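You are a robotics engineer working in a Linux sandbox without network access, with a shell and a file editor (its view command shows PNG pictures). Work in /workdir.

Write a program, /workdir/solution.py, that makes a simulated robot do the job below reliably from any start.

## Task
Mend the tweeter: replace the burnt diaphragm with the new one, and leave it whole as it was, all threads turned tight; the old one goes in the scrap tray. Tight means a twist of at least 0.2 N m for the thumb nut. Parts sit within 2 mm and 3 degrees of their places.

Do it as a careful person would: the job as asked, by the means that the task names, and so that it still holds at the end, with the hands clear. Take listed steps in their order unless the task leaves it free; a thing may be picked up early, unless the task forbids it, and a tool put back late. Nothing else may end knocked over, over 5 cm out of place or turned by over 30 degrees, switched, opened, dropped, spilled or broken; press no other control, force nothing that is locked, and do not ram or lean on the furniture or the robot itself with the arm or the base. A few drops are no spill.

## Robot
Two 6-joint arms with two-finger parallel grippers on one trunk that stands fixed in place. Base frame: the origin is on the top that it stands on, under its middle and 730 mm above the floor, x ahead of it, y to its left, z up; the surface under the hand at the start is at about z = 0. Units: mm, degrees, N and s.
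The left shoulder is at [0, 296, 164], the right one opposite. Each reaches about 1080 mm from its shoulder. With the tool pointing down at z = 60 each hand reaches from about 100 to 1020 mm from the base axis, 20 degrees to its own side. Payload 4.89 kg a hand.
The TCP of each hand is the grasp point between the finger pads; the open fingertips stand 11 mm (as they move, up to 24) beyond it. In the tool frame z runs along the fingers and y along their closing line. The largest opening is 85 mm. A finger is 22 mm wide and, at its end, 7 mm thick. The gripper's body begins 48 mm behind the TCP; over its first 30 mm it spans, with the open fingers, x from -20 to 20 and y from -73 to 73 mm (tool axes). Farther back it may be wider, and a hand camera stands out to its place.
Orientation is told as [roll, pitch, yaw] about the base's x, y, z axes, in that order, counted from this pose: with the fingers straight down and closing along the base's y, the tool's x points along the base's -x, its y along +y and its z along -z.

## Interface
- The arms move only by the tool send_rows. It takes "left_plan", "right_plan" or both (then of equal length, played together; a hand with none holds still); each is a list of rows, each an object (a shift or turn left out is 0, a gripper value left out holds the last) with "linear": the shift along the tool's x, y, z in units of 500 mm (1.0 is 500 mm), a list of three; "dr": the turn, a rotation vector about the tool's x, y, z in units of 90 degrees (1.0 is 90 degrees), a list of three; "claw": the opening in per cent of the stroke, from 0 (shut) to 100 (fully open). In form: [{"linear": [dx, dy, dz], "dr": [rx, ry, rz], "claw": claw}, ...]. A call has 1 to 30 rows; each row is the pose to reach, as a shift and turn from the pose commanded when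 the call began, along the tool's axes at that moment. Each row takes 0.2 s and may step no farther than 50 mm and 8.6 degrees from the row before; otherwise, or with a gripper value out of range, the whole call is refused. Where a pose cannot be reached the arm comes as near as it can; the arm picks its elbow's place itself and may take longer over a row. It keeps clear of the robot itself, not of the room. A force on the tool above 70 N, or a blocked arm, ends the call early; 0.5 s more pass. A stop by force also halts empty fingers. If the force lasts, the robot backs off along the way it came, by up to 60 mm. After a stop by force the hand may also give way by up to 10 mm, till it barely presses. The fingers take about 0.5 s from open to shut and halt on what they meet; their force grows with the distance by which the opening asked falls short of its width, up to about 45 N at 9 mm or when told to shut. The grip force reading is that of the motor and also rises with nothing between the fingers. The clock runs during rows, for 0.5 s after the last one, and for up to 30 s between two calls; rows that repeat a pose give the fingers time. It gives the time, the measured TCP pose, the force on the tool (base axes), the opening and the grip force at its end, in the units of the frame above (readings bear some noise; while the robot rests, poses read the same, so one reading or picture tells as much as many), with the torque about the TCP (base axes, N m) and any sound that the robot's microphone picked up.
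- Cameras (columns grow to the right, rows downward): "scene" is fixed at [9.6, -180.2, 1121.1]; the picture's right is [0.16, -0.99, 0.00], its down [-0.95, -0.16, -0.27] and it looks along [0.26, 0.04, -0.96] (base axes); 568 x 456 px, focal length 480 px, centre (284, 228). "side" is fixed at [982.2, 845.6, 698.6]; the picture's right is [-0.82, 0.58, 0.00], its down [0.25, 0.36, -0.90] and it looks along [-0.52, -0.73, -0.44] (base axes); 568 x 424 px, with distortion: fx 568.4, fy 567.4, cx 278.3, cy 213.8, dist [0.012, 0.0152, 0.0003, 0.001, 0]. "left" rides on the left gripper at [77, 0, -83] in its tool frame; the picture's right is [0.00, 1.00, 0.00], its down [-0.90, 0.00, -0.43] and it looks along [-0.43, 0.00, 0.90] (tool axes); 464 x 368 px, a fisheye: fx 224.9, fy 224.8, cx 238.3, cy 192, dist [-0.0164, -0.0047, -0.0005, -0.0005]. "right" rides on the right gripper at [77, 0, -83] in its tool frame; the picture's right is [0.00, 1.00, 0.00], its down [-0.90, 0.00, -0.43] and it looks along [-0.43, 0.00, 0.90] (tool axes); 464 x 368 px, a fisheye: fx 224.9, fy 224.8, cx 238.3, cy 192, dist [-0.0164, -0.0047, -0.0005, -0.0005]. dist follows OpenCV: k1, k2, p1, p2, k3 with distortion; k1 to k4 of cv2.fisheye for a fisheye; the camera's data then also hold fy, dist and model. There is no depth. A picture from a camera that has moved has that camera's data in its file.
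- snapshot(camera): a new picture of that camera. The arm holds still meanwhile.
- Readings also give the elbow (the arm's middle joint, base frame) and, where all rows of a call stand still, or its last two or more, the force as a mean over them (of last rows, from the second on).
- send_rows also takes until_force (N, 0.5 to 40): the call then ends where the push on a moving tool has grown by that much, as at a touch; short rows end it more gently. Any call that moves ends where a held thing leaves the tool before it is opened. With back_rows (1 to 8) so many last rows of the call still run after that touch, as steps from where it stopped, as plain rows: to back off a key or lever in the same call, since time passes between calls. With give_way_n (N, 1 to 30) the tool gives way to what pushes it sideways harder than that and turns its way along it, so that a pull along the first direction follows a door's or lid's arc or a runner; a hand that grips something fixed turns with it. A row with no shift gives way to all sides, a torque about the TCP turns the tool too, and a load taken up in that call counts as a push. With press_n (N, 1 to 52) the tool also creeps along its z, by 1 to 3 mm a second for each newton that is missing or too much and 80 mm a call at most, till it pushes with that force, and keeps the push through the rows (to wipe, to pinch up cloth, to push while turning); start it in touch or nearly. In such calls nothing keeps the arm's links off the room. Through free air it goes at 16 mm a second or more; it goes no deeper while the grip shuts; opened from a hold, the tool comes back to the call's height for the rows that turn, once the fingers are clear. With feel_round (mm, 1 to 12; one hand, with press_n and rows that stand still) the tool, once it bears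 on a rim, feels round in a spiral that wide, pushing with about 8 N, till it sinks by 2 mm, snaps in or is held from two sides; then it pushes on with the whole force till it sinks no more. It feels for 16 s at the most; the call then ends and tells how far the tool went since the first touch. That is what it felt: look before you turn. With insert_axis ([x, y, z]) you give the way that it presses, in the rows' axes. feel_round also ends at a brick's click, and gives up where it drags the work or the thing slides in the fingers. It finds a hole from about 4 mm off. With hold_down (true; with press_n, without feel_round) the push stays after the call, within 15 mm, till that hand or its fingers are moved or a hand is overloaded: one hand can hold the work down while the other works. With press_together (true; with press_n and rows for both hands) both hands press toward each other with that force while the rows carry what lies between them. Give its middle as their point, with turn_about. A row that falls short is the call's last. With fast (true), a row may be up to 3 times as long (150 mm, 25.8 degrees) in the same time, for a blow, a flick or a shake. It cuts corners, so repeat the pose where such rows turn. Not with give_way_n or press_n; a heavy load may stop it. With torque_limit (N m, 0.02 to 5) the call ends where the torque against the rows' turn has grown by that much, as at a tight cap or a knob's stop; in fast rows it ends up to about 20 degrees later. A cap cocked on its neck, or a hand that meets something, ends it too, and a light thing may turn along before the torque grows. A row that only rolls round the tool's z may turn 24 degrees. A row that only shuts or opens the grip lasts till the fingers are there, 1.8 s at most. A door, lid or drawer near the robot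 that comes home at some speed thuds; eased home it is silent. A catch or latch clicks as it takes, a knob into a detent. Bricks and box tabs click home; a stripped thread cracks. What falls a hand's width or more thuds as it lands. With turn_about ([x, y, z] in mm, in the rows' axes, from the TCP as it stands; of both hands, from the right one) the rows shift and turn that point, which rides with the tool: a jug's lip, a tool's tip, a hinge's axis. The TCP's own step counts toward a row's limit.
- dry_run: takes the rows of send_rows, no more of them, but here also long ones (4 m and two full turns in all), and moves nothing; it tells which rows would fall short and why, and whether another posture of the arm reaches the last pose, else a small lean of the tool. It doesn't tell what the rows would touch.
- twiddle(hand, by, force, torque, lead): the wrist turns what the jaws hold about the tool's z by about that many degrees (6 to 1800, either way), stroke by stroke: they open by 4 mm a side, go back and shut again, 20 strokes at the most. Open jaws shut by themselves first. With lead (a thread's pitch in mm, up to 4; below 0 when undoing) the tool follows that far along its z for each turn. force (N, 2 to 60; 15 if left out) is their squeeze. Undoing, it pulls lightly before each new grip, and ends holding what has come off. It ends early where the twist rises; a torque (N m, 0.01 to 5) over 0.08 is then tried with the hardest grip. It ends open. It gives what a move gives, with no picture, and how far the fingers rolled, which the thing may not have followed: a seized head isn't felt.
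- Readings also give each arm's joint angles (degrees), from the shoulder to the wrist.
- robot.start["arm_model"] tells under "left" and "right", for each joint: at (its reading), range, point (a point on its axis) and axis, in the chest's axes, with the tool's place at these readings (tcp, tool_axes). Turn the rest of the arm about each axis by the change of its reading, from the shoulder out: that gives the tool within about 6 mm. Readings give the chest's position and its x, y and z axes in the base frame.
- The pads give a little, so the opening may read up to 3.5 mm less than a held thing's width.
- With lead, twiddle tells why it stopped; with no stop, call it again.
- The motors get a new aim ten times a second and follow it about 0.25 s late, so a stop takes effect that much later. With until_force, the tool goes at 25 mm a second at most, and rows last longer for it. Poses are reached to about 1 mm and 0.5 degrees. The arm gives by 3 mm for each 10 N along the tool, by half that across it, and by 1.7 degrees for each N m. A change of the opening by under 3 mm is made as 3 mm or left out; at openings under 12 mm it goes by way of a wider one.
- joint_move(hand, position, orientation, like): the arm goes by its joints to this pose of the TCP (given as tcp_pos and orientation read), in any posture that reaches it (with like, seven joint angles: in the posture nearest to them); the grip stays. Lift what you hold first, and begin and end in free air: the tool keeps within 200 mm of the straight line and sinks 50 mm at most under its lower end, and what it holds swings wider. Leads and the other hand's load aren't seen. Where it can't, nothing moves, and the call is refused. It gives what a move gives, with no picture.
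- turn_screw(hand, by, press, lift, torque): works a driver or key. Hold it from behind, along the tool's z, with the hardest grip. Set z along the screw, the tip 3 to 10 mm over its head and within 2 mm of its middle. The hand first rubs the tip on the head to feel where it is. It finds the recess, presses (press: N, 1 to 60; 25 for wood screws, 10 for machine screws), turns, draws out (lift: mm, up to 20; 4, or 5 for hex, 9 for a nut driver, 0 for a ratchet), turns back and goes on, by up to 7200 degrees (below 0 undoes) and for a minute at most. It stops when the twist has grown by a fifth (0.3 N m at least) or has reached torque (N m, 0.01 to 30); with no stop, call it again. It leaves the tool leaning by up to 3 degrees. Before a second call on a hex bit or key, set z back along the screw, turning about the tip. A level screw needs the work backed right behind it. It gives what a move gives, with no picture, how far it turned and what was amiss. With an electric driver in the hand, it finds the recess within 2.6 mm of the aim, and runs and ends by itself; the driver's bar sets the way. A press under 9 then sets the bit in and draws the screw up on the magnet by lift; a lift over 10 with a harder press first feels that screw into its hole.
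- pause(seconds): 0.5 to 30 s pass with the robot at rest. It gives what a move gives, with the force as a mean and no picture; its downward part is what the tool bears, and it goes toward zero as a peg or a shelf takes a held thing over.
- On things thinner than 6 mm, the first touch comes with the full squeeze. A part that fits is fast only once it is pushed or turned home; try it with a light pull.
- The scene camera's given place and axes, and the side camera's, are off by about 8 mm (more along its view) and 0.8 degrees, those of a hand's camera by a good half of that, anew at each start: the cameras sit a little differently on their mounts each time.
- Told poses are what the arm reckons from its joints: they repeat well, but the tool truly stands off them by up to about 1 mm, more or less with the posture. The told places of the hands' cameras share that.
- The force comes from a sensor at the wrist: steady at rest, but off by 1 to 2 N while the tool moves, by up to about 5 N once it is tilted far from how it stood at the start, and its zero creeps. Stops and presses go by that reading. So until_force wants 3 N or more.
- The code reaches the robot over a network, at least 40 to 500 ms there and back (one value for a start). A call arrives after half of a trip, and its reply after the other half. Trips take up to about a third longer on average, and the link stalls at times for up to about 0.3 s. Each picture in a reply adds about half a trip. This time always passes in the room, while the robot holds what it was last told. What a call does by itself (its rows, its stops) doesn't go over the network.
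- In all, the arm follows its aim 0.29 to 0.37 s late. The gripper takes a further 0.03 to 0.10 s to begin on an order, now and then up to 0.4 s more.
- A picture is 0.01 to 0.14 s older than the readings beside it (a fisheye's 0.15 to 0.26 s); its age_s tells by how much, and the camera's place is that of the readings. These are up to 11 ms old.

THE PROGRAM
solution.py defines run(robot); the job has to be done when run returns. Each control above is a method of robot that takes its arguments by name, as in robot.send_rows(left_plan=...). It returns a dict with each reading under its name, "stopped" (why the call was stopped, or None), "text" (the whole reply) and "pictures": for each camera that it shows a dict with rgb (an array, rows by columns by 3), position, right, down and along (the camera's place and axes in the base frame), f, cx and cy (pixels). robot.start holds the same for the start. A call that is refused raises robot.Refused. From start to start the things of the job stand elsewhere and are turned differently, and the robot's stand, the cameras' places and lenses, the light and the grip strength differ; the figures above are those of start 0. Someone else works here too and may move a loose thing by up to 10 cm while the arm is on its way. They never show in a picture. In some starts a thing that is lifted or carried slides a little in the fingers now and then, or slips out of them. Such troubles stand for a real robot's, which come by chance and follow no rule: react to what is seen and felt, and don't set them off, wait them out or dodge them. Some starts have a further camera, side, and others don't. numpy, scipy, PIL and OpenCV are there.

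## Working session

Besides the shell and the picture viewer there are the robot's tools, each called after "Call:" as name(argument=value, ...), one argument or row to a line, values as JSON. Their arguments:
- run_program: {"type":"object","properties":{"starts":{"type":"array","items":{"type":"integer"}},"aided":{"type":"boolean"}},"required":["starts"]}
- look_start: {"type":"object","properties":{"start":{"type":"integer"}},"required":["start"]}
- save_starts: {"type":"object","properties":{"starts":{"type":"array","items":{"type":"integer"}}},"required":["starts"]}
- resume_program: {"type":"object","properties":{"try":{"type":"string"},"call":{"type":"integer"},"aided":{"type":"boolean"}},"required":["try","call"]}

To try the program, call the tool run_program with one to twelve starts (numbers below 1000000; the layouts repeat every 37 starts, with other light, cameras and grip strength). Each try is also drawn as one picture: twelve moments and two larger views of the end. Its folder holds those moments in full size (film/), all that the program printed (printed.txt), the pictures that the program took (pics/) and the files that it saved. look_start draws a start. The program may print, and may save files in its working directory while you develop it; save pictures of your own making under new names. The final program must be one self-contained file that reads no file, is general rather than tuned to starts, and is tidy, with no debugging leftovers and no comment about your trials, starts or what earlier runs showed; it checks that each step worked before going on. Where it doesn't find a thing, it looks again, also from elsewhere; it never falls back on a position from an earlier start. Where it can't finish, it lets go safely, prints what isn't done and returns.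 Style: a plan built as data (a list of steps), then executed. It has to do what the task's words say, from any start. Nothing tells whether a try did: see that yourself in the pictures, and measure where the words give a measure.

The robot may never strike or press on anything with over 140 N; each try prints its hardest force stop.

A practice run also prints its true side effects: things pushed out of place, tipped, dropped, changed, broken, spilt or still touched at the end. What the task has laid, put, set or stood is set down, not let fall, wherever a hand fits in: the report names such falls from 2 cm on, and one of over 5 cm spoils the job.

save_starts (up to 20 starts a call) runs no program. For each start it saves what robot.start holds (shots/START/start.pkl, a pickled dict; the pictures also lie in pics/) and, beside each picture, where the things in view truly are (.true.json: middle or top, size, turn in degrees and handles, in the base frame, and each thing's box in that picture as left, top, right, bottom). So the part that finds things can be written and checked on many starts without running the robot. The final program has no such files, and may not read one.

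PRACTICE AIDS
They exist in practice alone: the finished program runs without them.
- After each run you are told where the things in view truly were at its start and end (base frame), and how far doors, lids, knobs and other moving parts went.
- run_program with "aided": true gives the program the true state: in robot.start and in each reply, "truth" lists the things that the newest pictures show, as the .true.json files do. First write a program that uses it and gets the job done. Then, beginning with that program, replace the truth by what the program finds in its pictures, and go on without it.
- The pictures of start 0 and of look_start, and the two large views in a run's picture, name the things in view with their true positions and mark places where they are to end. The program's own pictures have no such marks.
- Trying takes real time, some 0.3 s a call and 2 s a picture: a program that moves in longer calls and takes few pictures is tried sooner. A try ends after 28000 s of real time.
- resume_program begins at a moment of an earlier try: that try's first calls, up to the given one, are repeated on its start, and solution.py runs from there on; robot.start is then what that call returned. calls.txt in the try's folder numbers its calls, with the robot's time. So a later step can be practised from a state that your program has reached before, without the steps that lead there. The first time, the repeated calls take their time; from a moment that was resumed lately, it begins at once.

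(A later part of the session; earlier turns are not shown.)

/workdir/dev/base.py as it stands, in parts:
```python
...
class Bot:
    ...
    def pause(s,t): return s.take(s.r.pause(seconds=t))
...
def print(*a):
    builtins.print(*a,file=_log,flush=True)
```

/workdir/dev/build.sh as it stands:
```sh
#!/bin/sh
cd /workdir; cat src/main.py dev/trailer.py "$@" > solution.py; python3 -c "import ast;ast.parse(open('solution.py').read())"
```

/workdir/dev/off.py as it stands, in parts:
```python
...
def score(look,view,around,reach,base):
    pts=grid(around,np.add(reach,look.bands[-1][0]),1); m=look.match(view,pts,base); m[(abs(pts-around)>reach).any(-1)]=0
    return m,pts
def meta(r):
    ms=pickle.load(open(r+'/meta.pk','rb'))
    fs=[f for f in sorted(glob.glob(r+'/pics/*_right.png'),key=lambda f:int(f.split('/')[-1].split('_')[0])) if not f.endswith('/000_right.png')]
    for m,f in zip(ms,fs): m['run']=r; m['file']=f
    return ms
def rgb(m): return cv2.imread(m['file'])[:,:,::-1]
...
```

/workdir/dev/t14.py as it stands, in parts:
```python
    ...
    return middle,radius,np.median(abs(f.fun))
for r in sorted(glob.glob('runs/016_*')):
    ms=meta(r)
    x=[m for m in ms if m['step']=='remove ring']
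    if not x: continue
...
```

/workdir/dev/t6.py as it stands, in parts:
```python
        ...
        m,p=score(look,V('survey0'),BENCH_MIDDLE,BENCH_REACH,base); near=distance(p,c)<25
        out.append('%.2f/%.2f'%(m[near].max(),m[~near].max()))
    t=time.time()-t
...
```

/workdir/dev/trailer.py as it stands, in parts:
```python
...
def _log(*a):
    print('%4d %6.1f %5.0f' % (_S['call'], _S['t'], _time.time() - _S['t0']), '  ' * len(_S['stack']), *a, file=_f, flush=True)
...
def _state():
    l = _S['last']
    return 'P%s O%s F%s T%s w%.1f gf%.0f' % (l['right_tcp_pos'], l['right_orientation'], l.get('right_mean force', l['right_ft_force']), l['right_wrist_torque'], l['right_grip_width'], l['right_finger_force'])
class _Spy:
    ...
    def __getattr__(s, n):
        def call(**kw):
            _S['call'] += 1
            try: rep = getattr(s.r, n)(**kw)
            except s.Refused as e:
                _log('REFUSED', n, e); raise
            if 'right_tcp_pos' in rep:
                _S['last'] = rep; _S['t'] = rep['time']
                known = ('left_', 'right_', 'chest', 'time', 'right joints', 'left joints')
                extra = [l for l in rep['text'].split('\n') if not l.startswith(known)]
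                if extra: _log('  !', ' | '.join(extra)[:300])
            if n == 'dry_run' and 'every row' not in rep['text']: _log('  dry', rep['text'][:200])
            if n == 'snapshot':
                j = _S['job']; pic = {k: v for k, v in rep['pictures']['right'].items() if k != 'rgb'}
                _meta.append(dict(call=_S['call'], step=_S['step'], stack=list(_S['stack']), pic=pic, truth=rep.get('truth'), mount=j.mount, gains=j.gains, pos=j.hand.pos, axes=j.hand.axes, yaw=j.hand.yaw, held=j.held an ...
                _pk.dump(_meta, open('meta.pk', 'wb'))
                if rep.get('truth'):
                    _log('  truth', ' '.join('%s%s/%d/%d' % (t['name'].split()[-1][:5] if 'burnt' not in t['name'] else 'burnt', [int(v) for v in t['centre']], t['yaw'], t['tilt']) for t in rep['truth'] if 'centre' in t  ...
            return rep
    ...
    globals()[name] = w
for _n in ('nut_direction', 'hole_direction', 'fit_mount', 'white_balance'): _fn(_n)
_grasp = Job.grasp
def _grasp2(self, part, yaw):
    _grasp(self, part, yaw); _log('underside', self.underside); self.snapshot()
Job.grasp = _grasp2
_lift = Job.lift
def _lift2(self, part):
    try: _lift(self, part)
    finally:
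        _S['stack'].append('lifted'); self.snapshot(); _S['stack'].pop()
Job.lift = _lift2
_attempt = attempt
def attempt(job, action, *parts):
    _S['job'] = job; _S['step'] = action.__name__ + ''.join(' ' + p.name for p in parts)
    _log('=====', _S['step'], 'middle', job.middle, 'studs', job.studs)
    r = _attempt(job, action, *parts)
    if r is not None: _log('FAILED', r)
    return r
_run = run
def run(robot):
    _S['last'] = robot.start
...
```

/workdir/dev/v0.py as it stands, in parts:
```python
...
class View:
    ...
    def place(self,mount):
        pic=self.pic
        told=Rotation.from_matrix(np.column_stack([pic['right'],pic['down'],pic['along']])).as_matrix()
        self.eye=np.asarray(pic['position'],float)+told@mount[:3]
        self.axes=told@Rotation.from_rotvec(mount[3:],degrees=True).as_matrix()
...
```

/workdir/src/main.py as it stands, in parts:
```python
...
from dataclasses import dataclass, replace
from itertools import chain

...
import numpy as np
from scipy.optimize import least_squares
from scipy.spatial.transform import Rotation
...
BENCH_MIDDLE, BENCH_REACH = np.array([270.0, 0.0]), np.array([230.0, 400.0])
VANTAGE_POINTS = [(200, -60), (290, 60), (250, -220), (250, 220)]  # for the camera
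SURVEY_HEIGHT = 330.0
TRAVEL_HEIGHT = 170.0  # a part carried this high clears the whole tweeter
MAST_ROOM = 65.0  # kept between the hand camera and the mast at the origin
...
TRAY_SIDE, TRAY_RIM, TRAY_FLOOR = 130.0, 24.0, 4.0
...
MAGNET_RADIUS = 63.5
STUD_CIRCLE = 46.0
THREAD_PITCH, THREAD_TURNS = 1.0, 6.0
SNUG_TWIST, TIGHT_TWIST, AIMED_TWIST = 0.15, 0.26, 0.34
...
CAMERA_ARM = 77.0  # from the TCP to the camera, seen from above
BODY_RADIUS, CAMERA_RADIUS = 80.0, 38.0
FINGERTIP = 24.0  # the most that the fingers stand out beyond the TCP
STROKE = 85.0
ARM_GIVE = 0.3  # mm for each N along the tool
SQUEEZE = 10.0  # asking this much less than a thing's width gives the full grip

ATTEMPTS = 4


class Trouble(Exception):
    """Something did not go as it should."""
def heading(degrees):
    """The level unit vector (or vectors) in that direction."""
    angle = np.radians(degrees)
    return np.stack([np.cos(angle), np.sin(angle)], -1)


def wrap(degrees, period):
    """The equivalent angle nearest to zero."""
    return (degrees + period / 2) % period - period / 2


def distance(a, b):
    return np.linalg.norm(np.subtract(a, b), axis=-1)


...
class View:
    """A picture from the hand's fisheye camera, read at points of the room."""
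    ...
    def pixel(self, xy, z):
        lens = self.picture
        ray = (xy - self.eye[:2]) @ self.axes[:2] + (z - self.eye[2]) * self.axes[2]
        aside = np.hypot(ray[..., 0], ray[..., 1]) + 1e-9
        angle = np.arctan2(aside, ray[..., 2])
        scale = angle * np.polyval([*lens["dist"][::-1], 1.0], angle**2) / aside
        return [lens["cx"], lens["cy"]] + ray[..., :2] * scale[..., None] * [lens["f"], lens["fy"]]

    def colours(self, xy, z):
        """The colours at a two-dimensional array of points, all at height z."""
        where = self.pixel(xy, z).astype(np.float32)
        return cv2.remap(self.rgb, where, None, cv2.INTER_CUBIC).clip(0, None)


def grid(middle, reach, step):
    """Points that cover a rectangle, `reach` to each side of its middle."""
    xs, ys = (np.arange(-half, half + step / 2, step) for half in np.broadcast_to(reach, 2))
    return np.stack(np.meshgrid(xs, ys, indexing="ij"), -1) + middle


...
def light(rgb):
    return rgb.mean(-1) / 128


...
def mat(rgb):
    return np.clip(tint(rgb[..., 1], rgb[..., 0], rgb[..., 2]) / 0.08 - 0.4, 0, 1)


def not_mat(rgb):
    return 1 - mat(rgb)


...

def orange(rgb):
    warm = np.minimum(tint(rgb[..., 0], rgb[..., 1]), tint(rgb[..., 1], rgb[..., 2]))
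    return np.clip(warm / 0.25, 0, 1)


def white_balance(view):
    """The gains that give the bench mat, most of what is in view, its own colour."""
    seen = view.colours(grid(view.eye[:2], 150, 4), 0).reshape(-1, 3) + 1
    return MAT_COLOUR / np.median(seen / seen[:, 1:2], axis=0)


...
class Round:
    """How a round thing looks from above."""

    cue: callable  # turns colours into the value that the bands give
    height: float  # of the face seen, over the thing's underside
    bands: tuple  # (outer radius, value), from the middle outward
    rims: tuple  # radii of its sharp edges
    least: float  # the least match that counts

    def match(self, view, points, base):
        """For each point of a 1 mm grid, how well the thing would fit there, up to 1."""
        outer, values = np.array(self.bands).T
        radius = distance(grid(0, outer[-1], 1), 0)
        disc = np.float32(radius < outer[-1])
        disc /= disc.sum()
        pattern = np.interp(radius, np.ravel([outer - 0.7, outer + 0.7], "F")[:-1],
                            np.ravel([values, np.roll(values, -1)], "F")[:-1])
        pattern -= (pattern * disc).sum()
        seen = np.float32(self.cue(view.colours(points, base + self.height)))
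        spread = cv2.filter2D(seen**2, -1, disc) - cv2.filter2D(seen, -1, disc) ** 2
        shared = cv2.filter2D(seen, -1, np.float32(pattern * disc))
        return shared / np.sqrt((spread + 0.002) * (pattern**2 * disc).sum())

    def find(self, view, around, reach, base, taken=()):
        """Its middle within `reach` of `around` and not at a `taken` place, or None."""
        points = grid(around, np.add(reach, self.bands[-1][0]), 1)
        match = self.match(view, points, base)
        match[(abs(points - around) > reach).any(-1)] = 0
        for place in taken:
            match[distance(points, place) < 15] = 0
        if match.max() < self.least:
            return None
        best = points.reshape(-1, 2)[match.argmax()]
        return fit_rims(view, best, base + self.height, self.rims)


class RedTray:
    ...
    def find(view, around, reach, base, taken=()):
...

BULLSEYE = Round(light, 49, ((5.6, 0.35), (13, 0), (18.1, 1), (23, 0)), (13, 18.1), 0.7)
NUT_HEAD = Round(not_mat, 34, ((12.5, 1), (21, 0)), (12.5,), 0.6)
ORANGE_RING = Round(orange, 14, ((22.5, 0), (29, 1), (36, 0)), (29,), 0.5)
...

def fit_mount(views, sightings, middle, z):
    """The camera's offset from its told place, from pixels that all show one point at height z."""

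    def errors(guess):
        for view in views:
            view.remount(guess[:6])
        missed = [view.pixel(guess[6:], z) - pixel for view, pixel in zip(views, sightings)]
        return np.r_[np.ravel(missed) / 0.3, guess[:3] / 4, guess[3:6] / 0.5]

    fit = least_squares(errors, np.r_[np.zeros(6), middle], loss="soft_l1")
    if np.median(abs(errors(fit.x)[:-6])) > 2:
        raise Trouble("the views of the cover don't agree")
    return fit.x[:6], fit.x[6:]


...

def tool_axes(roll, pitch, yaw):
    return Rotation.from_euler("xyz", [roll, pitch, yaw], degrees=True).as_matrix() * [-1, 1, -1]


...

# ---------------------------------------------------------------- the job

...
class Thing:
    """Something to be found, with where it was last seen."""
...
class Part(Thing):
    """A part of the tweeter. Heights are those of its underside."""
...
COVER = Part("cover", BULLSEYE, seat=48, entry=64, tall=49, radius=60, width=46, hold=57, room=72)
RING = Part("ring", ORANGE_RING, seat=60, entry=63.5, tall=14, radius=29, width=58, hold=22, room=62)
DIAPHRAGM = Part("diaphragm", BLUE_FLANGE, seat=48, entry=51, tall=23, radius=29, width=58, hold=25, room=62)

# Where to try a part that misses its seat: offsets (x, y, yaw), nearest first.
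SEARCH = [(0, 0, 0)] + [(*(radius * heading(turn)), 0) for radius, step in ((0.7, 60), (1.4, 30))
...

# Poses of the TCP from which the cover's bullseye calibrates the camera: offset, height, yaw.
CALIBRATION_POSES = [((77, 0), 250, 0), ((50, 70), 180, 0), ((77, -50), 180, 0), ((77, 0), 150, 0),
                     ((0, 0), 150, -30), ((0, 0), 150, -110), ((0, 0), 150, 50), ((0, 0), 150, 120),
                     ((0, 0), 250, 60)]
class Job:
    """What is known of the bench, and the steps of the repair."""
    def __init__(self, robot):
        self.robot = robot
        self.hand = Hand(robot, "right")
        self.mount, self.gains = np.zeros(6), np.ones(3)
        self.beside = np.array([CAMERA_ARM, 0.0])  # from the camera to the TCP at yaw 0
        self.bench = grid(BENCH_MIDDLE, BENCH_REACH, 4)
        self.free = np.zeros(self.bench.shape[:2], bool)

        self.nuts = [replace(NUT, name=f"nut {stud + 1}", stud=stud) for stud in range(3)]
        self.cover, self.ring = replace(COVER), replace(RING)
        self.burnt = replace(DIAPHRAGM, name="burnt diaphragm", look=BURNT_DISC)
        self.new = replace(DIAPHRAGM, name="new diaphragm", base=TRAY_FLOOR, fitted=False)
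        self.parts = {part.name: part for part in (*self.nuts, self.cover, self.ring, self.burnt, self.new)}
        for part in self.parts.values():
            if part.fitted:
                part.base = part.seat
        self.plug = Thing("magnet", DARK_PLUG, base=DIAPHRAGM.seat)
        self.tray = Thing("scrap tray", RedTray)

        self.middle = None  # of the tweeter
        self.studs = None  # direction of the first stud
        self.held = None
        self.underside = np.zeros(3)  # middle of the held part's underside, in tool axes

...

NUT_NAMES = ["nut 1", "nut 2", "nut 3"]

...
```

```bash
cd /workdir; cp src/main.py dev/main_v1.py; python3 - <<'E'
s=open('src/main.py').read()
def between(a,b,new):
    global s
    i=s.index(a); j=s.index(b,i); s=s[:i]+new+s[j:]

between('def orange(rgb):','def white_balance','''def yellow(rgb):
    warm = rgb[..., :2].min(-1)
    return np.clip((warm - rgb[..., 2]) / (warm + 60) / 0.15 - 0.7, 0, 1)


def pale(rgb):
    return not_mat(rgb) * np.clip(light(rgb), 0, 1)


''')
s=s.replace('''    bands: tuple  # (outer radius, value), from the middle outward
''','''    bands: tuple  # (outer radius, value), from the middle outward; nan stands for anything
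''')
between('        disc = np.float32(radius < outer[-1])','        pattern -= ','''        pattern = np.interp(radius, np.ravel([outer - 0.7, outer + 0.7], "F")[:-1],
                            np.ravel([values, np.roll(values, -1)], "F")[:-1])
        disc = np.float32((radius < outer[-1]) & ~np.isnan(pattern))
        disc /= disc.sum()
        pattern = np.nan_to_num(pattern)
''')
s=s.replace('''        for place in taken:
            match[distance(points, place) < 15] = 0''','''        for place, radius in taken:
            match[distance(points, place) < radius] = 0''')
between('BULLSEYE = Round','def fit_mount','''BULLSEYE = Round(light, 49, ((5.6, 0.35), (13, 0), (18.1, 1), (23, 0)), (13, 18.1), 0.6)
NUT_HEAD = Round(not_mat, 34, ((12.5, 1), (21, 0)), (12.5,), 0.6)
YELLOW_RING = Round(yellow, 14, ((22.5, 0), (29, 1), (36, 0)), (23.8, 29), 0.5)
BLUE_FLANGE = Round(blue, 12, ((20, 0), (29, 1), (36, 0)), (29,), 0.6)
BURNT_DISC = Round(dark, 12, ((29, 1), (40, 0)), (29,), 0.5)
BARE_PLATE = Round(pale, 48, ((36, np.nan), (59.3, 1), (72, 0)), (59.3,), 0.6)


def threefold(views, middle, heights, radii):
    """The direction, modulo 120, of three round things on the stud circle.

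    Their edges lie between the two radii, at each of the heights.
    """
    turns = np.arange(0, 360, 0.25)
    places = middle + STUD_CIRCLE * heading(turns)
    ways = heading(np.arange(0, 360, 7.5))
    edge = 0
    for view, z in product(views, heights):
        inner, outer = (view.colours(places[:, None] + radius * ways, z) for radius in radii)
        edge = edge + np.sqrt(distance(inner, outer)).mean(1)
    edge = gaussian_filter1d(edge.reshape(3, -1).sum(0), 1.5, mode="wrap")
    before, peak, after = edge.take(edge.argmax() + np.array([-1, 0, 1]), mode="wrap")
    return turns[edge.argmax()] + 0.125 * (before - after) / (before - 2 * peak + after)


''')
s=s.replace('from itertools import chain','from itertools import chain, product').replace('from scipy.optimize','from scipy.ndimage import gaussian_filter, gaussian_filter1d\nfrom scipy.optimize')
between('def tool_axes','# ---------------------------------------------------------------- the job','''def pose(xy, z, yaw, lean=0.0):
    """x, y, z, roll, pitch and yaw of the TCP. A lean is a turn about the fingers' closing line."""
    return np.array([*xy, z, 0.0, lean, yaw])


def tool_axes(of):
    return Rotation.from_euler("xyz", of[3:], degrees=True).as_matrix() * [-1, 1, -1]


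class Hand:
    """One arm. `aim` is the pose last commanded, `now` the pose last measured."""

    def __init__(self, robot, side):
        self.robot, self.side = robot, side
        model = robot.start["arm_model"][side]
        self.foot = np.array(model["point"][0][:2])
        self.senses = np.round([model["axis"][0][2], model["axis"][-1][2]])  # of shoulder and wrist
        self.wrist_range = model["range"][-1]
        self.read(robot.start)
        self.aim = self.now.copy()

    def read(self, reply):
        def told(name):
            return np.array(reply[f"{self.side}_{name}"], float)

        self.now = np.r_[told("tcp_pos"), told("orientation")]
        self.joints = told("joint angles")[[0, -1]]
        turned = self.senses @ self.joints  # tells which full turn the wrist is in
        self.now[5] = turned + wrap(self.now[5] - turned, 360)
        self.width = float(told("grip_width"))
        self.twist = told("wrist_torque")[2]
        self.push = told("mean force" if f"{self.side}_mean force" in reply else "ft_force")[2]

    @property
    def z(self):
        return self.now[2]

    @property
    def yaw(self):
        return self.now[5]

    def place_of(self, point):
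        """Where a point of the tool is."""
        return self.now[:3] + tool_axes(self.now) @ point

    def point_at(self, place):
        """The point of the tool that is at a place."""
        return tool_axes(self.now).T @ (place - self.now[:3])

    def altered(self, z, yaw=None):
        """The aim at another height and, if given, another yaw."""
        return np.r_[self.aim[:2], z, self.aim[3:5], self.aim[5] if yaw is None else yaw]

    def rows(self, path):
        axes = tool_axes(self.aim)
        return [{"linear": (axes.T @ (goal - self.aim)[:3] / 500).tolist(),
                 "dr": (Rotation.from_matrix(axes.T @ tool_axes(goal)).as_rotvec(degrees=True) / 90).tolist()}
                for goal in path]

    def send(self, rows, goal, **options):
        """Play rows that end at a goal; returns why they were stopped, if they were."""
        reply = self.robot.send_rows(**{f"{self.side}_plan": rows}, **options)
        self.read(reply)
        cut_short = bool(reply["stopped"]) & (abs(goal - self.aim) > 0.01)
        self.aim = np.where(cut_short | (abs(goal - self.now) > 4), self.now, goal)
        return reply["stopped"]

    def follow(self, path, **options):
        """Go through poses and come to rest; returns why it stopped, if it did."""
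        for first in range(0, len(path), 25):
            stretch = path[first:first + 25]
            stopped = self.send(self.rows([*stretch, stretch[-1]]), stretch[-1], **options)
            if stopped:
                return stopped
        return None

    def line(self, goal, step):
        way = goal - self.aim
        count = int(np.ceil(max(np.linalg.norm(way[:3]) / step, np.linalg.norm(way[3:]) / 8, 1)))
        return np.linspace(self.aim, goal, count + 1)[1:]

    def move(self, goal, step=40):
        stopped = self.follow(self.line(goal, step))
        if stopped or distance(self.now[:3], goal[:3]) > 8:
            raise Trouble(f"the hand didn't get to its place ({stopped})")

    def rise(self, z, step=40):
        if self.aim[2] < z - 0.5:
            self.move(self.altered(z), step)

    def travel(self, goal):
        """Go to a pose at or above the travel height."""
        if self.aim[2] < TRAVEL_HEIGHT - 25:
            self.rise(TRAVEL_HEIGHT)
        self.move(goal)

    def lower(self, z, step, force):
        """Go straight down to z, or till it touches; returns whether it touched."""
        return bool(self.follow(self.line(self.altered(z), step), until_force=force))

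    def settle(self, goal, point=(0, 0, 0), within=0.3):
        """Stop at the goal's height with a point of the tool over the goal.

        The arm follows its aim in coarse steps, so each new approach ends a little differently.
        """
        start = goal.copy()
        start[:2] -= (tool_axes(goal) @ point)[:2]
        for turn in range(0, 700, 137):
            self.follow([start + np.r_[2.5 * heading(turn), 3, 0, 0, 0], start])
            missed = self.place_of(point)[:2] - goal[:2]
            if np.hypot(*missed) < within and abs(self.yaw - goal[5]) < 0.35:
                return
            self.aim[:2] += 0.4 * missed
            self.aim[5] += 0.4 * (self.yaw - goal[5])

    def roll(self, yaw, z, **options):
        """Turn the wrist alone to a yaw while going to height z; returns whether it was stopped."""
        turn, sink = self.aim[5] - yaw, self.aim[2] - z
        shares = np.linspace(0, 1, int(abs(turn) / 23.5) + 2)[1:]
        rows = [{"linear": [0, 0, sink * share / 500], "dr": [0, 0, turn * share / 90]} for share in shares]
        return bool(self.send(rows, self.altered(z, yaw), **options))

    def ease(self):
        """Take the push off the hand, so that it doesn't spring down when it lets go."""
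        if self.push > 3:
            self.move(self.altered(self.aim[2] + (self.push - 2) * ARM_GIVE))

    def grip(self, width):
        self.send([{"claw": 100 * min(width / STROKE, 1)}], self.aim)

    def rest(self):
        self.read(self.robot.pause(seconds=0.5))

    def reachable(self, path):
        """For each pose of a path, whether the arm gets there with its camera clear of the mast."""
        text = self.robot.dry_run(**{f"{self.side}_plan": self.rows(path)})["text"]
        listed = re.search(r"fall short: rows? ([\\d, ]+)", text)
        short = [int(row) for row in re.findall(r"\\d+", listed[1])] if listed else []
        return [row not in short and distance(goal[:2], CAMERA_ARM * heading(goal[5])) > MAST_ROOM
                for row, goal in enumerate(path, 1)]

    def free_yaws(self, xy, z):
        """The widest range of yaws through which the wrist can turn at a place."""
        middle = self.senses[0] * self.joints[0]
        yaws = middle + np.linspace(*self.wrist_range, 29)[1:-1]
        runs = [[]]
        for yaw, free in zip(yaws, self.reachable([pose(xy, z, yaw) for yaw in yaws])):
            runs[-1].append(yaw) if free else runs.append([])
        widest = max(runs, key=len)
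        if len(widest) < 3:
            raise Trouble("the wrist has no room to turn")
        return widest[0] + 4, widest[-1] - 4


''')
between('# Where to try a part','# Poses of the TCP','')
s=s.replace('Part("ring", ORANGE_RING','Part("ring", YELLOW_RING')
between('        self.plug = Thing','NUT_NAMES = ','''        self.tweeter = Thing("tweeter", BARE_PLATE)
        self.tray = Thing("scrap tray", RedTray)

        self.studs = None  # direction of the first stud
        self.held = None
        self.underside = np.zeros(3)  # middle of the held part's underside, in tool axes

    # Finding things

    def snapshot(self):
        picture = self.robot.snapshot(camera="right")["pictures"]["right"]
        return View(picture, self.mount, self.gains)

    def look_at(self, xy, z=TRAVEL_HEIGHT):
        """A picture from straight above."""
        self.hand.travel(pose(xy + self.beside, z, 0))
        return self.snapshot()

    def taken(self, thing):
        """Discs (middle, radius) that other things fill, so that this one can't stand there."""
        if thing not in self.parts.values() or thing.fitted or self.tweeter.xy is None:
            return []
        return [(self.tweeter.xy, MAGNET_RADIUS)] + [
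            (other.xy, other.radius) for other in self.parts.values()
            if other not in (thing, self.held) and not other.fitted and other.xy is not None]

    def candidates(self, thing):
        """Places where a thing seems to be, from one high vantage point after another."""
        for point in VANTAGE_POINTS:
            view = self.look_at(np.array(point), SURVEY_HEIGHT)
            yield thing.look.find(view, BENCH_MIDDLE, BENCH_REACH, thing.base, self.taken(thing))

    def locate(self, thing):
        """Measure a thing from straight above, searching the bench if need be; returns that view."""
        for guess in chain([thing.xy], self.candidates(thing)):
            for _ in range(3):
                if guess is None:
                    break
                view = self.look_at(guess)
                found = thing.look.find(view, guess, 50, thing.base, self.taken(thing))
                if found is not None and distance(found, guess) < 6:
                    thing.xy = found
                    return view
                guess = found
        raise Trouble(f"the {thing.name} can't be found")

    def locate_tweeter(self):
        """Measure where the tweeter stands and how its studs are turned; returns the view."""
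        top = self.cover if self.cover.fitted else self.tweeter
        top.xy = self.tweeter.xy
        view = self.locate(top)
        self.tweeter.xy = top.xy
        nuts_on = sum(nut.fitted for nut in self.nuts)
        if nuts_on:
            marks, doubt = NUT_MARKS, 0 if nuts_on == 3 else 1
        else:
            marks, doubt = (STUD_TIP_MARKS, 1) if self.cover.fitted else (STUD_MARKS, 0)
        turned = wrap(threefold([view], top.xy, *marks) - self.studs, 120)
        if abs(turned) > doubt:
            self.studs += turned
        for part in self.parts.values():
            if part.fitted:
                part.xy = self.seat_of(part)
        return view

    def seat_of(self, part):
        if part in self.nuts:
            return self.tweeter.xy + STUD_CIRCLE * heading(self.studs + 120 * part.stud)
        return self.tweeter.xy

    def free_spot(self, part):
        """The nearest spot of the bench with room for a part and for the hand."""
        free = self.free.copy()
        for other in self.parts.values():
            if other is not part and not other.fitted and other.xy is not None:
                free &= distance(self.bench, other.xy) > other.radius
        free[[0, -1]] = free[:, [0, -1]] = False
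        room = 4 * cv2.distanceTransform(np.uint8(free), cv2.DIST_L2, 5)
        camera = self.bench - self.beside
        spots = self.bench[(room > part.room)
                           & (distance(self.bench, self.tweeter.xy) > MAGNET_RADIUS + BODY_RADIUS)
                           & (distance(camera, self.tweeter.xy) > MAGNET_RADIUS + CAMERA_RADIUS)
                           & (distance(camera, 0) > 2 * MAST_ROOM)
                           & (distance(self.bench, self.hand.foot) > 280)]
        if not len(spots):
            raise Trouble(f"there is no room for the {part.name}")
        return spots[distance(spots, self.tweeter.xy).argmin()]

    def clear_spot(self, part):
        """A spot for a part that is seen to be free just now."""
        for _ in range(ATTEMPTS):
            spot = self.free_spot(part)
            clear = mat(cv2.blur(self.look_at(spot).colours(self.bench, 0), (2, 2))) > 0.3
            needed = distance(self.bench, spot) < part.radius + 8
            if clear[needed].mean() > 0.97:
                return spot
            self.free &= clear | ~needed
        raise Trouble(f"there is no free spot for the {part.name}")

    # Handling parts

    def holds(self, part):
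        return abs(self.hand.width - part.width) < 3.5

    def squeeze(self, part):
        self.hand.grip(part.width - SQUEEZE)
        if not self.holds(part):
            raise Trouble(f"the fingers don't have the {part.name}")

    def loosen_grip(self, part):
        self.hand.grip(part.width + (9 if part in self.nuts else 12))

    def reach_for(self, part, yaw):
        """Put the open fingers round a part."""
        hand = self.hand
        hand.grip(part.width + 13)
        hand.travel(pose(part.xy, TRAVEL_HEIGHT, yaw))
        above = pose(part.xy, part.base + part.tall + FINGERTIP + 6, yaw)
        hand.move(above)
        hand.settle(above, within=0.5)
        if not (part.fitted and part in self.nuts):
            if part.look.find(self.snapshot(), part.xy, 3, part.base) is None:
                pass
        if hand.lower(part.base + part.hold, 3, 5):
            raise Trouble(f"a finger met something at the {part.name}")

    def grasp(self, part, yaw):
        self.reach_for(part, yaw)
        self.squeeze(part)
        self.held = part
        self.underside = self.hand.point_at([*part.xy, part.base])
        self.underside[1] = 0  # the fingers centre it

    def carried_height(self):
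        """How high the held part's underside is."""
        return self.hand.place_of(self.underside)[2]

    def lift(self, part):
        self.hand.rise(self.hand.z + 18, step=4)
        part.fitted, part.base = False, 0.0
        self.hand.rise(TRAVEL_HEIGHT, step=25)
        self.check_held()

    def check_held(self):
        if not self.holds(self.held):
            raise Trouble(f"the {self.held.name} slipped out of the fingers")

    def release(self, part, base):
        self.hand.ease()
        part.xy, part.base = self.hand.place_of(self.underside)[:2], base
        self.loosen_grip(part)
        self.held = None
        self.hand.rise(base + part.tall + FINGERTIP + 6, step=8)

    def between_studs(self):
        """A yaw at which the fingers pass between the studs."""
        for yaw in sorted(wrap(self.studs, 60) + np.array([-60, 0, 60]), key=abs):
            if all(self.hand.reachable([pose(self.tweeter.xy, z, yaw) for z in (TRAVEL_HEIGHT, 70)])):
                return yaw
        raise Trouble("the hand can't reach into the tweeter")

    def take(self, part):
        """Get a part into the hand, from the tweeter or from wherever it lies."""
        if not part.fitted:
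            view = self.locate(part)
            self.grasp(part, 0)
            if part is self.cover:
                self.holes = threefold([view], part.xy, *HOLE_MARKS) - self.hand.yaw
        elif part in self.nuts:
            self.unscrew(part)
        else:
            self.locate_tweeter()
            self.grasp(part, self.between_studs())
        self.lift(part)

    def set_down(self, part, xy, base):
        hand = self.hand
        hand.travel(pose(xy, TRAVEL_HEIGHT, 0))
        resting = base + self.underside[2]
        hand.move(hand.altered(resting + 50), step=25)
        touched = hand.lower(resting + 8, 5, 4) or hand.lower(resting - 6, 1.2, 3)
        self.check_held()
        if not touched or hand.z > resting + 10:
            raise Trouble(f"the {part.name} doesn't stand where it should")
        self.release(part, base)

    def insert(self, part, yaw, depth):
        """Lower the held part till it has sunk to the given height, feeling round for the way in."""
        hand, xy, hold = self.hand, self.seat_of(part), self.underside[2]
        hand.travel(pose(xy, TRAVEL_HEIGHT, yaw))
        hover = part.entry + 8 + hold
        if hand.lower(hover + 3, 5, 4):
            self.check_held()
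            raise Trouble(f"the {part.name} met something on its way in")
        offsets = grid(0, 2.5, 0.1)
        chance = np.exp(-distance(offsets, 0) ** 2)  # that the way in lies at each offset
        for _ in range(POKES):
            likeliest = offsets.reshape(-1, 2)[gaussian_filter(chance, 3).argmax()]
            hand.settle(pose(xy + likeliest, hover, yaw), self.underside)
            hand.lower(depth - 3 + hold, 1, 3)
            if self.carried_height() < (part.entry + depth) / 2:
                hand.lower(depth - 3 + hold, 0.7, 3)
            self.check_held()
            if abs(self.carried_height() - depth) < 1.4:
                return
            if not depth < self.carried_height() < part.entry + 1.8:
                break
            chance *= 1 - 0.9 * np.exp(-(distance(xy + offsets, hand.place_of(self.underside)[:2]) / 0.6) ** 4)
            hover = part.entry + 3 + hold
            hand.rise(hover, step=3)
        raise Trouble(f"the {part.name} doesn't go in")

    # Turning nuts

    def on_thread(self, unloaded):
        """Whether the gripped nut resists a light pull."""
        hand = self.hand
        z = hand.aim[2]
        hand.move(hand.altered(z + 2.5))
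        pulled = unloaded - hand.push > 2
        if pulled:
            hand.move(hand.altered(z))
        return pulled

    def unscrew(self, nut):
        hand = self.hand
        self.locate_tweeter()
        hand.grip(nut.width + 13)
        hand.travel(pose(nut.xy, TRAVEL_HEIGHT, 0))
        first, last = hand.free_yaws(nut.xy, nut.seat + nut.hold)
        self.reach_for(nut, first)
        hand.rest()
        unloaded, start, turns = hand.push, hand.aim[2], 0.0
        while turns < THREAD_TURNS + 4:
            self.squeeze(nut)
            turns += (last - first) / 360
            z = start + THREAD_PITCH * min(turns, THREAD_TURNS + 0.5)
            hand.roll(last, z)
            if turns > THREAD_TURNS and not self.on_thread(unloaded):
                self.held, self.underside = nut, np.array([0, 0, nut.hold])
                return
            self.loosen_grip(nut)
            hand.roll(first, z)
        raise Trouble(f"{nut.name} doesn't come off")

    def screw_on(self, nut):
        hand = self.hand
        hand.travel(pose(self.seat_of(nut), TRAVEL_HEIGHT, 0))
        last, first = hand.free_yaws(self.seat_of(nut), nut.seat + nut.hold)
        unloaded = hand.push
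        self.insert(nut, max(last + 60, min(first, 0)), nut.seat + THREAD_TURNS * THREAD_PITCH)
        start, turns = hand.aim[2], 0.0
        while turns < THREAD_TURNS + 3:
            begun = hand.yaw
            z = start - THREAD_PITCH * min(turns + (begun - last) / 360, THREAD_TURNS)
            snug = hand.roll(last, z, torque_limit=SNUG_TWIST)
            turns += (begun - hand.yaw) / 360
            if not nut.fitted:
                self.on_thread(unloaded)
            self.loosen_grip(nut)
            self.held, nut.fitted, nut.base = None, True, nut.seat
            hand.roll(first, hand.aim[2])
            if snug:
                break
            self.squeeze(nut)
        if abs(turns - THREAD_TURNS) > 1.5:
            raise Trouble(f"{nut.name} didn't run down its thread")
        self.twist_tight(nut, last)

    def twist_tight(self, nut, last):
        """With the open fingers round a nut, turn it in small steps till it resists enough."""
        hand = self.hand
        hand.rest()
        slack, most = hand.twist, 0.0
        self.squeeze(nut)
        for _ in range(30):
            hand.roll(hand.aim[5] - 2, hand.aim[2])
            most = max(most, hand.twist - slack)
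            if most > AIMED_TWIST or hand.yaw < last + 2:
                break
        self.loosen_grip(nut)
        hand.rise(TRAVEL_HEIGHT, step=15)
        if most < TIGHT_TWIST:
            raise Trouble(f"{nut.name} isn't tight")

    # The steps

    def swing_left_arm_aside(self):
        left = Hand(self.robot, "left")
        left.rise(SURVEY_HEIGHT + 10)
        out = left.aim[:2] - left.foot
        turn = left.senses[0] * (-110 - left.joints[0])
        begun = np.degrees(np.arctan2(out[1], out[0]))
        left.follow([pose(left.foot + np.interp(share, (0, 1), (np.hypot(*out), 480))
                          * heading(begun + turn * share), left.aim[2], left.aim[5] + turn * share)
                     for share in np.linspace(0, 1, int(abs(turn) / 4) + 2)[1:]])
        if distance(left.now[:2], BENCH_MIDDLE) < 600:
            raise Trouble("the left arm is still in the way")

    def survey(self):
        """Map the free bench, and note where the tweeter, the new diaphragm and the tray are."""
        self.hand.rise(SURVEY_HEIGHT)
        self.gains = np.ones(3)
        self.gains = white_balance(self.look_at(BENCH_MIDDLE, SURVEY_HEIGHT))
        for point in VANTAGE_POINTS[:2]:
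            view = self.look_at(np.array(point), SURVEY_HEIGHT)
            self.free |= mat(cv2.blur(view.colours(self.bench, 0), (2, 2))) > 0.5
            for thing in (self.cover, self.new, self.tray):
                found = thing.look.find(view, BENCH_MIDDLE, BENCH_REACH, thing.base)
                thing.xy = thing.xy if found is None else found
        self.locate(self.cover)

    def calibrate(self):
        """Find how the camera sits on the hand, from many views of the cover's bullseye."""
        cover, z = self.cover, self.cover.seat + BULLSEYE.height
        self.locate(cover)
        views, sightings = [], []
        for offset, height, yaw in CALIBRATION_POSES:
            goal = pose(cover.xy + offset, height, yaw)
            if self.hand.reachable([goal])[0]:
                self.hand.move(goal)
                view = self.snapshot()
                found = BULLSEYE.find(view, cover.xy, 25, cover.seat)
                if found is not None:
                    views.append(view)
                    sightings.append(view.pixel(found, z))
        if len(views) < 5:
            raise Trouble("the cover was seen too seldom")
        self.mount, self.tweeter.xy = fit_mount(views, sightings, cover.xy, z)
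        self.studs = threefold(views, self.tweeter.xy, *NUT_MARKS)
        eye = self.look_at(self.tweeter.xy).eye
        self.beside = self.hand.now[:2] - eye[:2]

    def remove(self, part):
        spot = self.clear_spot(part)
        self.take(part)
        self.set_down(part, spot, 0)
        self.locate(part)

    def scrap(self, part):
        self.take(part)
        self.locate(self.tray)
        self.set_down(part, self.tray.xy, TRAY_FLOOR)
        self.locate(part)
        self.locate(self.tray)

    def refit(self, part):
        self.locate_tweeter()
        self.take(part)
        if part is not self.cover:  # which would block the view
            self.locate_tweeter()
        if part in self.nuts:
            return self.screw_on(part)
        yaw = wrap(self.studs - self.holes, 120) if part is self.cover else self.between_studs()
        self.insert(part, yaw, part.seat)
        self.release(part, part.seat)
        part.fitted = True
        part.look.find(self.locate_tweeter(), self.tweeter.xy, 3, part.seat)

    def check_tight(self, nut):
        self.locate_tweeter()
        self.hand.grip(nut.width + 13)
        self.hand.travel(pose(nut.xy, TRAVEL_HEIGHT, 0))
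        last, first = self.hand.free_yaws(nut.xy, nut.seat + nut.hold)
        self.reach_for(nut, np.clip(30, min(last + 60, first), first))
        self.twist_tight(nut, last)

    def withdraw(self):
        self.hand.rise(SURVEY_HEIGHT)
        self.hand.grip(STROKE)

    def let_go(self):
        """After trouble: put down what is held, and get the hand clear."""
        part, hand = self.held, self.hand
        if part is not None and self.holds(part):
            self.lift(part)
            self.set_down(part, self.free_spot(part), 0)
        elif part is not None:
            part.xy, part.base, part.fitted = hand.now[:2], 0.0, False
        self.held = None
        hand.grip(hand.width + 12)
        hand.rise(TRAVEL_HEIGHT, step=10)


''')
s=s.replace('''        self.held = None
        self.underside = np.zeros(3)''','''        self.holes = None  # direction of the held cover's holes, from the hand's yaw
        self.held = None
        self.underside = np.zeros(3)''')
s=s.replace('''# Poses of the TCP from''','''# What shows the direction of the studs or holes: the heights of round edges, and radii within and without.
NUT_MARKS = ((113,), (11.4, 13))
STUD_MARKS = ((55, 65, 75, 85), (2, 5))
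STUD_TIP_MARKS = ((79, 82), (2.5, 5))
HOLE_MARKS = ((31,), (2.5, 5))

# Poses of the TCP from''').replace('ATTEMPTS = 4\n','ATTEMPTS = 4  # at a step\nPOKES = 14  # to find the way into a seat\n')
s=s.replace('self.insert(nut, max(last + 60, min(first, 0)),','self.insert(nut, np.clip(0, min(last + 60, first), first),')
open('src/main.py','w').write(s)

t=open('dev/trailer.py').read()
t=t.replace("pos=j.hand.pos, axes=j.hand.axes,","pos=j.hand.now[:3], axes=tool_axes(j.hand.now), now=j.hand.now, aim=j.hand.aim, beside=j.beside, free=np.packbits(j.free),").replace("middle=j.middle","middle=j.tweeter.xy").replace("job.middle","job.tweeter.xy")
t=t.replace("'park', ","'clear_spot', ").replace("'nut_direction', 'hole_direction'","'threefold'")
t=t.replace("return 'P%s O%s F%s T%s w%.1f gf%.0f' % (","return 'A%s ' % np.round(_S['job'].hand.aim - _S['job'].hand.now, 1)[[0, 1, 2, 5]] + 'P%s O%s F%s T%s w%.1f gf%.0f' % (")
t=t.replace("""    if r is not None: _log('FAILED', r)
""","""    if r is not None: _log('FAILED', r)
    if action is Job.let_go and _S.get('was') is not None: _after_drop(job)
    _S['was'] = job.held if job.held is not None and not job.holds(job.held) else None
""")
t=t.replace("_attempt = attempt","""_NAMES = {'cover': 'back cover', 'ring': 'clamp ring', 'burnt diaphragm': 'burnt diaphragm', 'new diaphragm': 'diaphragm'}
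def _truth(job, part):
    job.look_at(part.xy, 330)
    ts = [t for t in _meta[-1]['truth'] or [] if t['name'] == _NAMES.get(part.name, 'thumb nut')]
    ts = [t for t in ts if all(distance(t['centre'][:2], n.xy) > 4 for n in job.nuts if n is not part)]
    return min(ts, key=lambda t: distance(t['centre'][:2], part.xy)) if ts else None
def _after_drop(job):
    part = _S['was']; _S['stack'].append('dropped ' + part.name)
    try:
        t = _truth(job, part); _log('DROPPED', part.name, 'at', part.xy, t)
        if t:
            xy = np.array(t['centre'][:2]); job.look_at(xy); job.hand.move(pose(xy, 150, 0)); job.snapshot()
    except Trouble: pass
    _S['stack'].pop()
_attempt = attempt""")
t=t.replace("""    _grasp(self, part, yaw); _log('underside', self.underside); self.snapshot()""","""    _grasp(self, part, yaw); _log('underside', self.underside)""")
t=t.replace("""    try: _lift(self, part)
    finally:
        _S['stack'].append('lifted'); self.snapshot(); _S['stack'].pop()""","""    _lift(self, part)""")
open('dev/trailer.py','w').write(t)
E
cat > dev/t15.py <<'E'
import sys; sys.path.insert(0,'dev')
from off import *
for r in sorted(glob.glob('runs/016_*')):
    ms=[m for m in meta(r) if m['step']=='remove ring']
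    if not ms: continue
    o=[]
    for m in ms[:5]:
        v=view(m)
        for look,base in ((YELLOW_RING,60),(BARE_PLATE,0)):
            s,p=score(look,v,BENCH_MIDDLE,BENCH_REACH,base); near=distance(p,m['middle'])<15; far=distance(p,m['middle'])>30
            o.append('%.2f/%.2f'%(s[near].max(),s[far].max()))
    m=ms[0]; c=BARE_PLATE.find(view(m),m['middle'],50,0)
    print(r[14:],'ring',*o[0::2],'plate',*o[1::2],YELLOW_RING.find(view(m),m['middle'],50,60)-c, '%.2f'%wrap(threefold([view(m)],c,*STUD_MARKS)-m['studs'],120))
E
python3 dev/t15.py; dev/build.sh
```

```text
1003 ring 0.83/0.26 0.93/0.21 0.74/0.21 0.49/0.26 0.25/0.24 plate 0.97/0.59 0.95/0.77 0.69/0.78 0.93/0.80 0.84/0.74 [ 0.23 -0.05] -0.38
1008 ring 0.75/0.25 0.42/0.21 0.58/0.21 0.32/0.32 0.33/0.21 plate 0.98/0.65 0.96/0.74 0.68/0.75 0.91/0.68 0.90/0.75 [0.3  0.14] 0.03
1011 ring 0.68/0.28 -0.02/0.24 0.86/0.23 0.42/0.29 0.27/0.24 plate 0.98/0.65 0.85/0.75 0.91/0.74 0.72/0.76 0.94/0.74 [ 0.22 -0.24] -0.00
1018 ring 0.95/0.26 0.35/0.21 0.22/0.23 0.95/0.30 0.48/0.24 plate 0.97/0.67 0.88/0.80 0.83/0.79 0.94/0.65 0.70/0.73 [ 0.14 -0.25] 0.42
1022 ring 0.79/0.21 0.83/0.21 0.34/0.25 0.18/0.22 0.42/0.21 plate 0.97/0.70 0.94/0.81 0.94/0.78 0.93/0.83 0.84/0.73 [ 0.08 -0.3 ] -0.61
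1026 ring 0.78/0.28 0.87/0.22 0.87/0.31 0.68/0.25 0.76/0.21 plate 0.97/0.66 0.93/0.80 0.93/0.78 0.92/0.80 0.86/0.80 [ 0.13 -0.16] -0.10
1030 ring 0.76/0.27 0.86/0.21 0.44/0.21 0.61/0.23 0.20/0.25 plate 0.98/0.64 0.96/0.78 0.87/0.80 0.94/0.80 0.78/0.70 [ 0.06 -0.07] -0.19
1031 ring 0.88/0.29 0.90/0.21 0.46/0.21 0.81/0.22 0.37/0.21 plate 0.98/0.62 0.96/0.67 0.61/0.60 0.81/0.68 0.84/0.65 [ 0.05 -0.15] 0.01
1035 ring 0.60/0.32 0.79/0.26 0.83/0.31 0.43/0.31 0.70/0.30 plate 0.95/0.69 0.91/0.79 0.94/0.76 0.84/0.77 0.87/0.69 [ 0.15 -0.17] 0.16
999 ring 0.66/0.28 0.91/0.21 0.47/0.21 0.00/0.22 0.19/0.22 plate 0.96/0.69 0.93/0.82 0.88/0.80 0.94/0.84 0.80/0.80 [-0.03 -0.56] -0.13
```

```bash
cd /workdir; python3 - <<'E'
s=open('src/main.py').read()
s=s.replace('(59.3,), 0.6)','(59.3,), 0.85)').replace('(23.8, 29), 0.5)','(23.8, 29), 0.45)')
open('src/main.py','w').write(s)
E
dev/build.sh; python3 -m pyflakes solution.py 2>/dev/null | head
```

```text
(no output)
```

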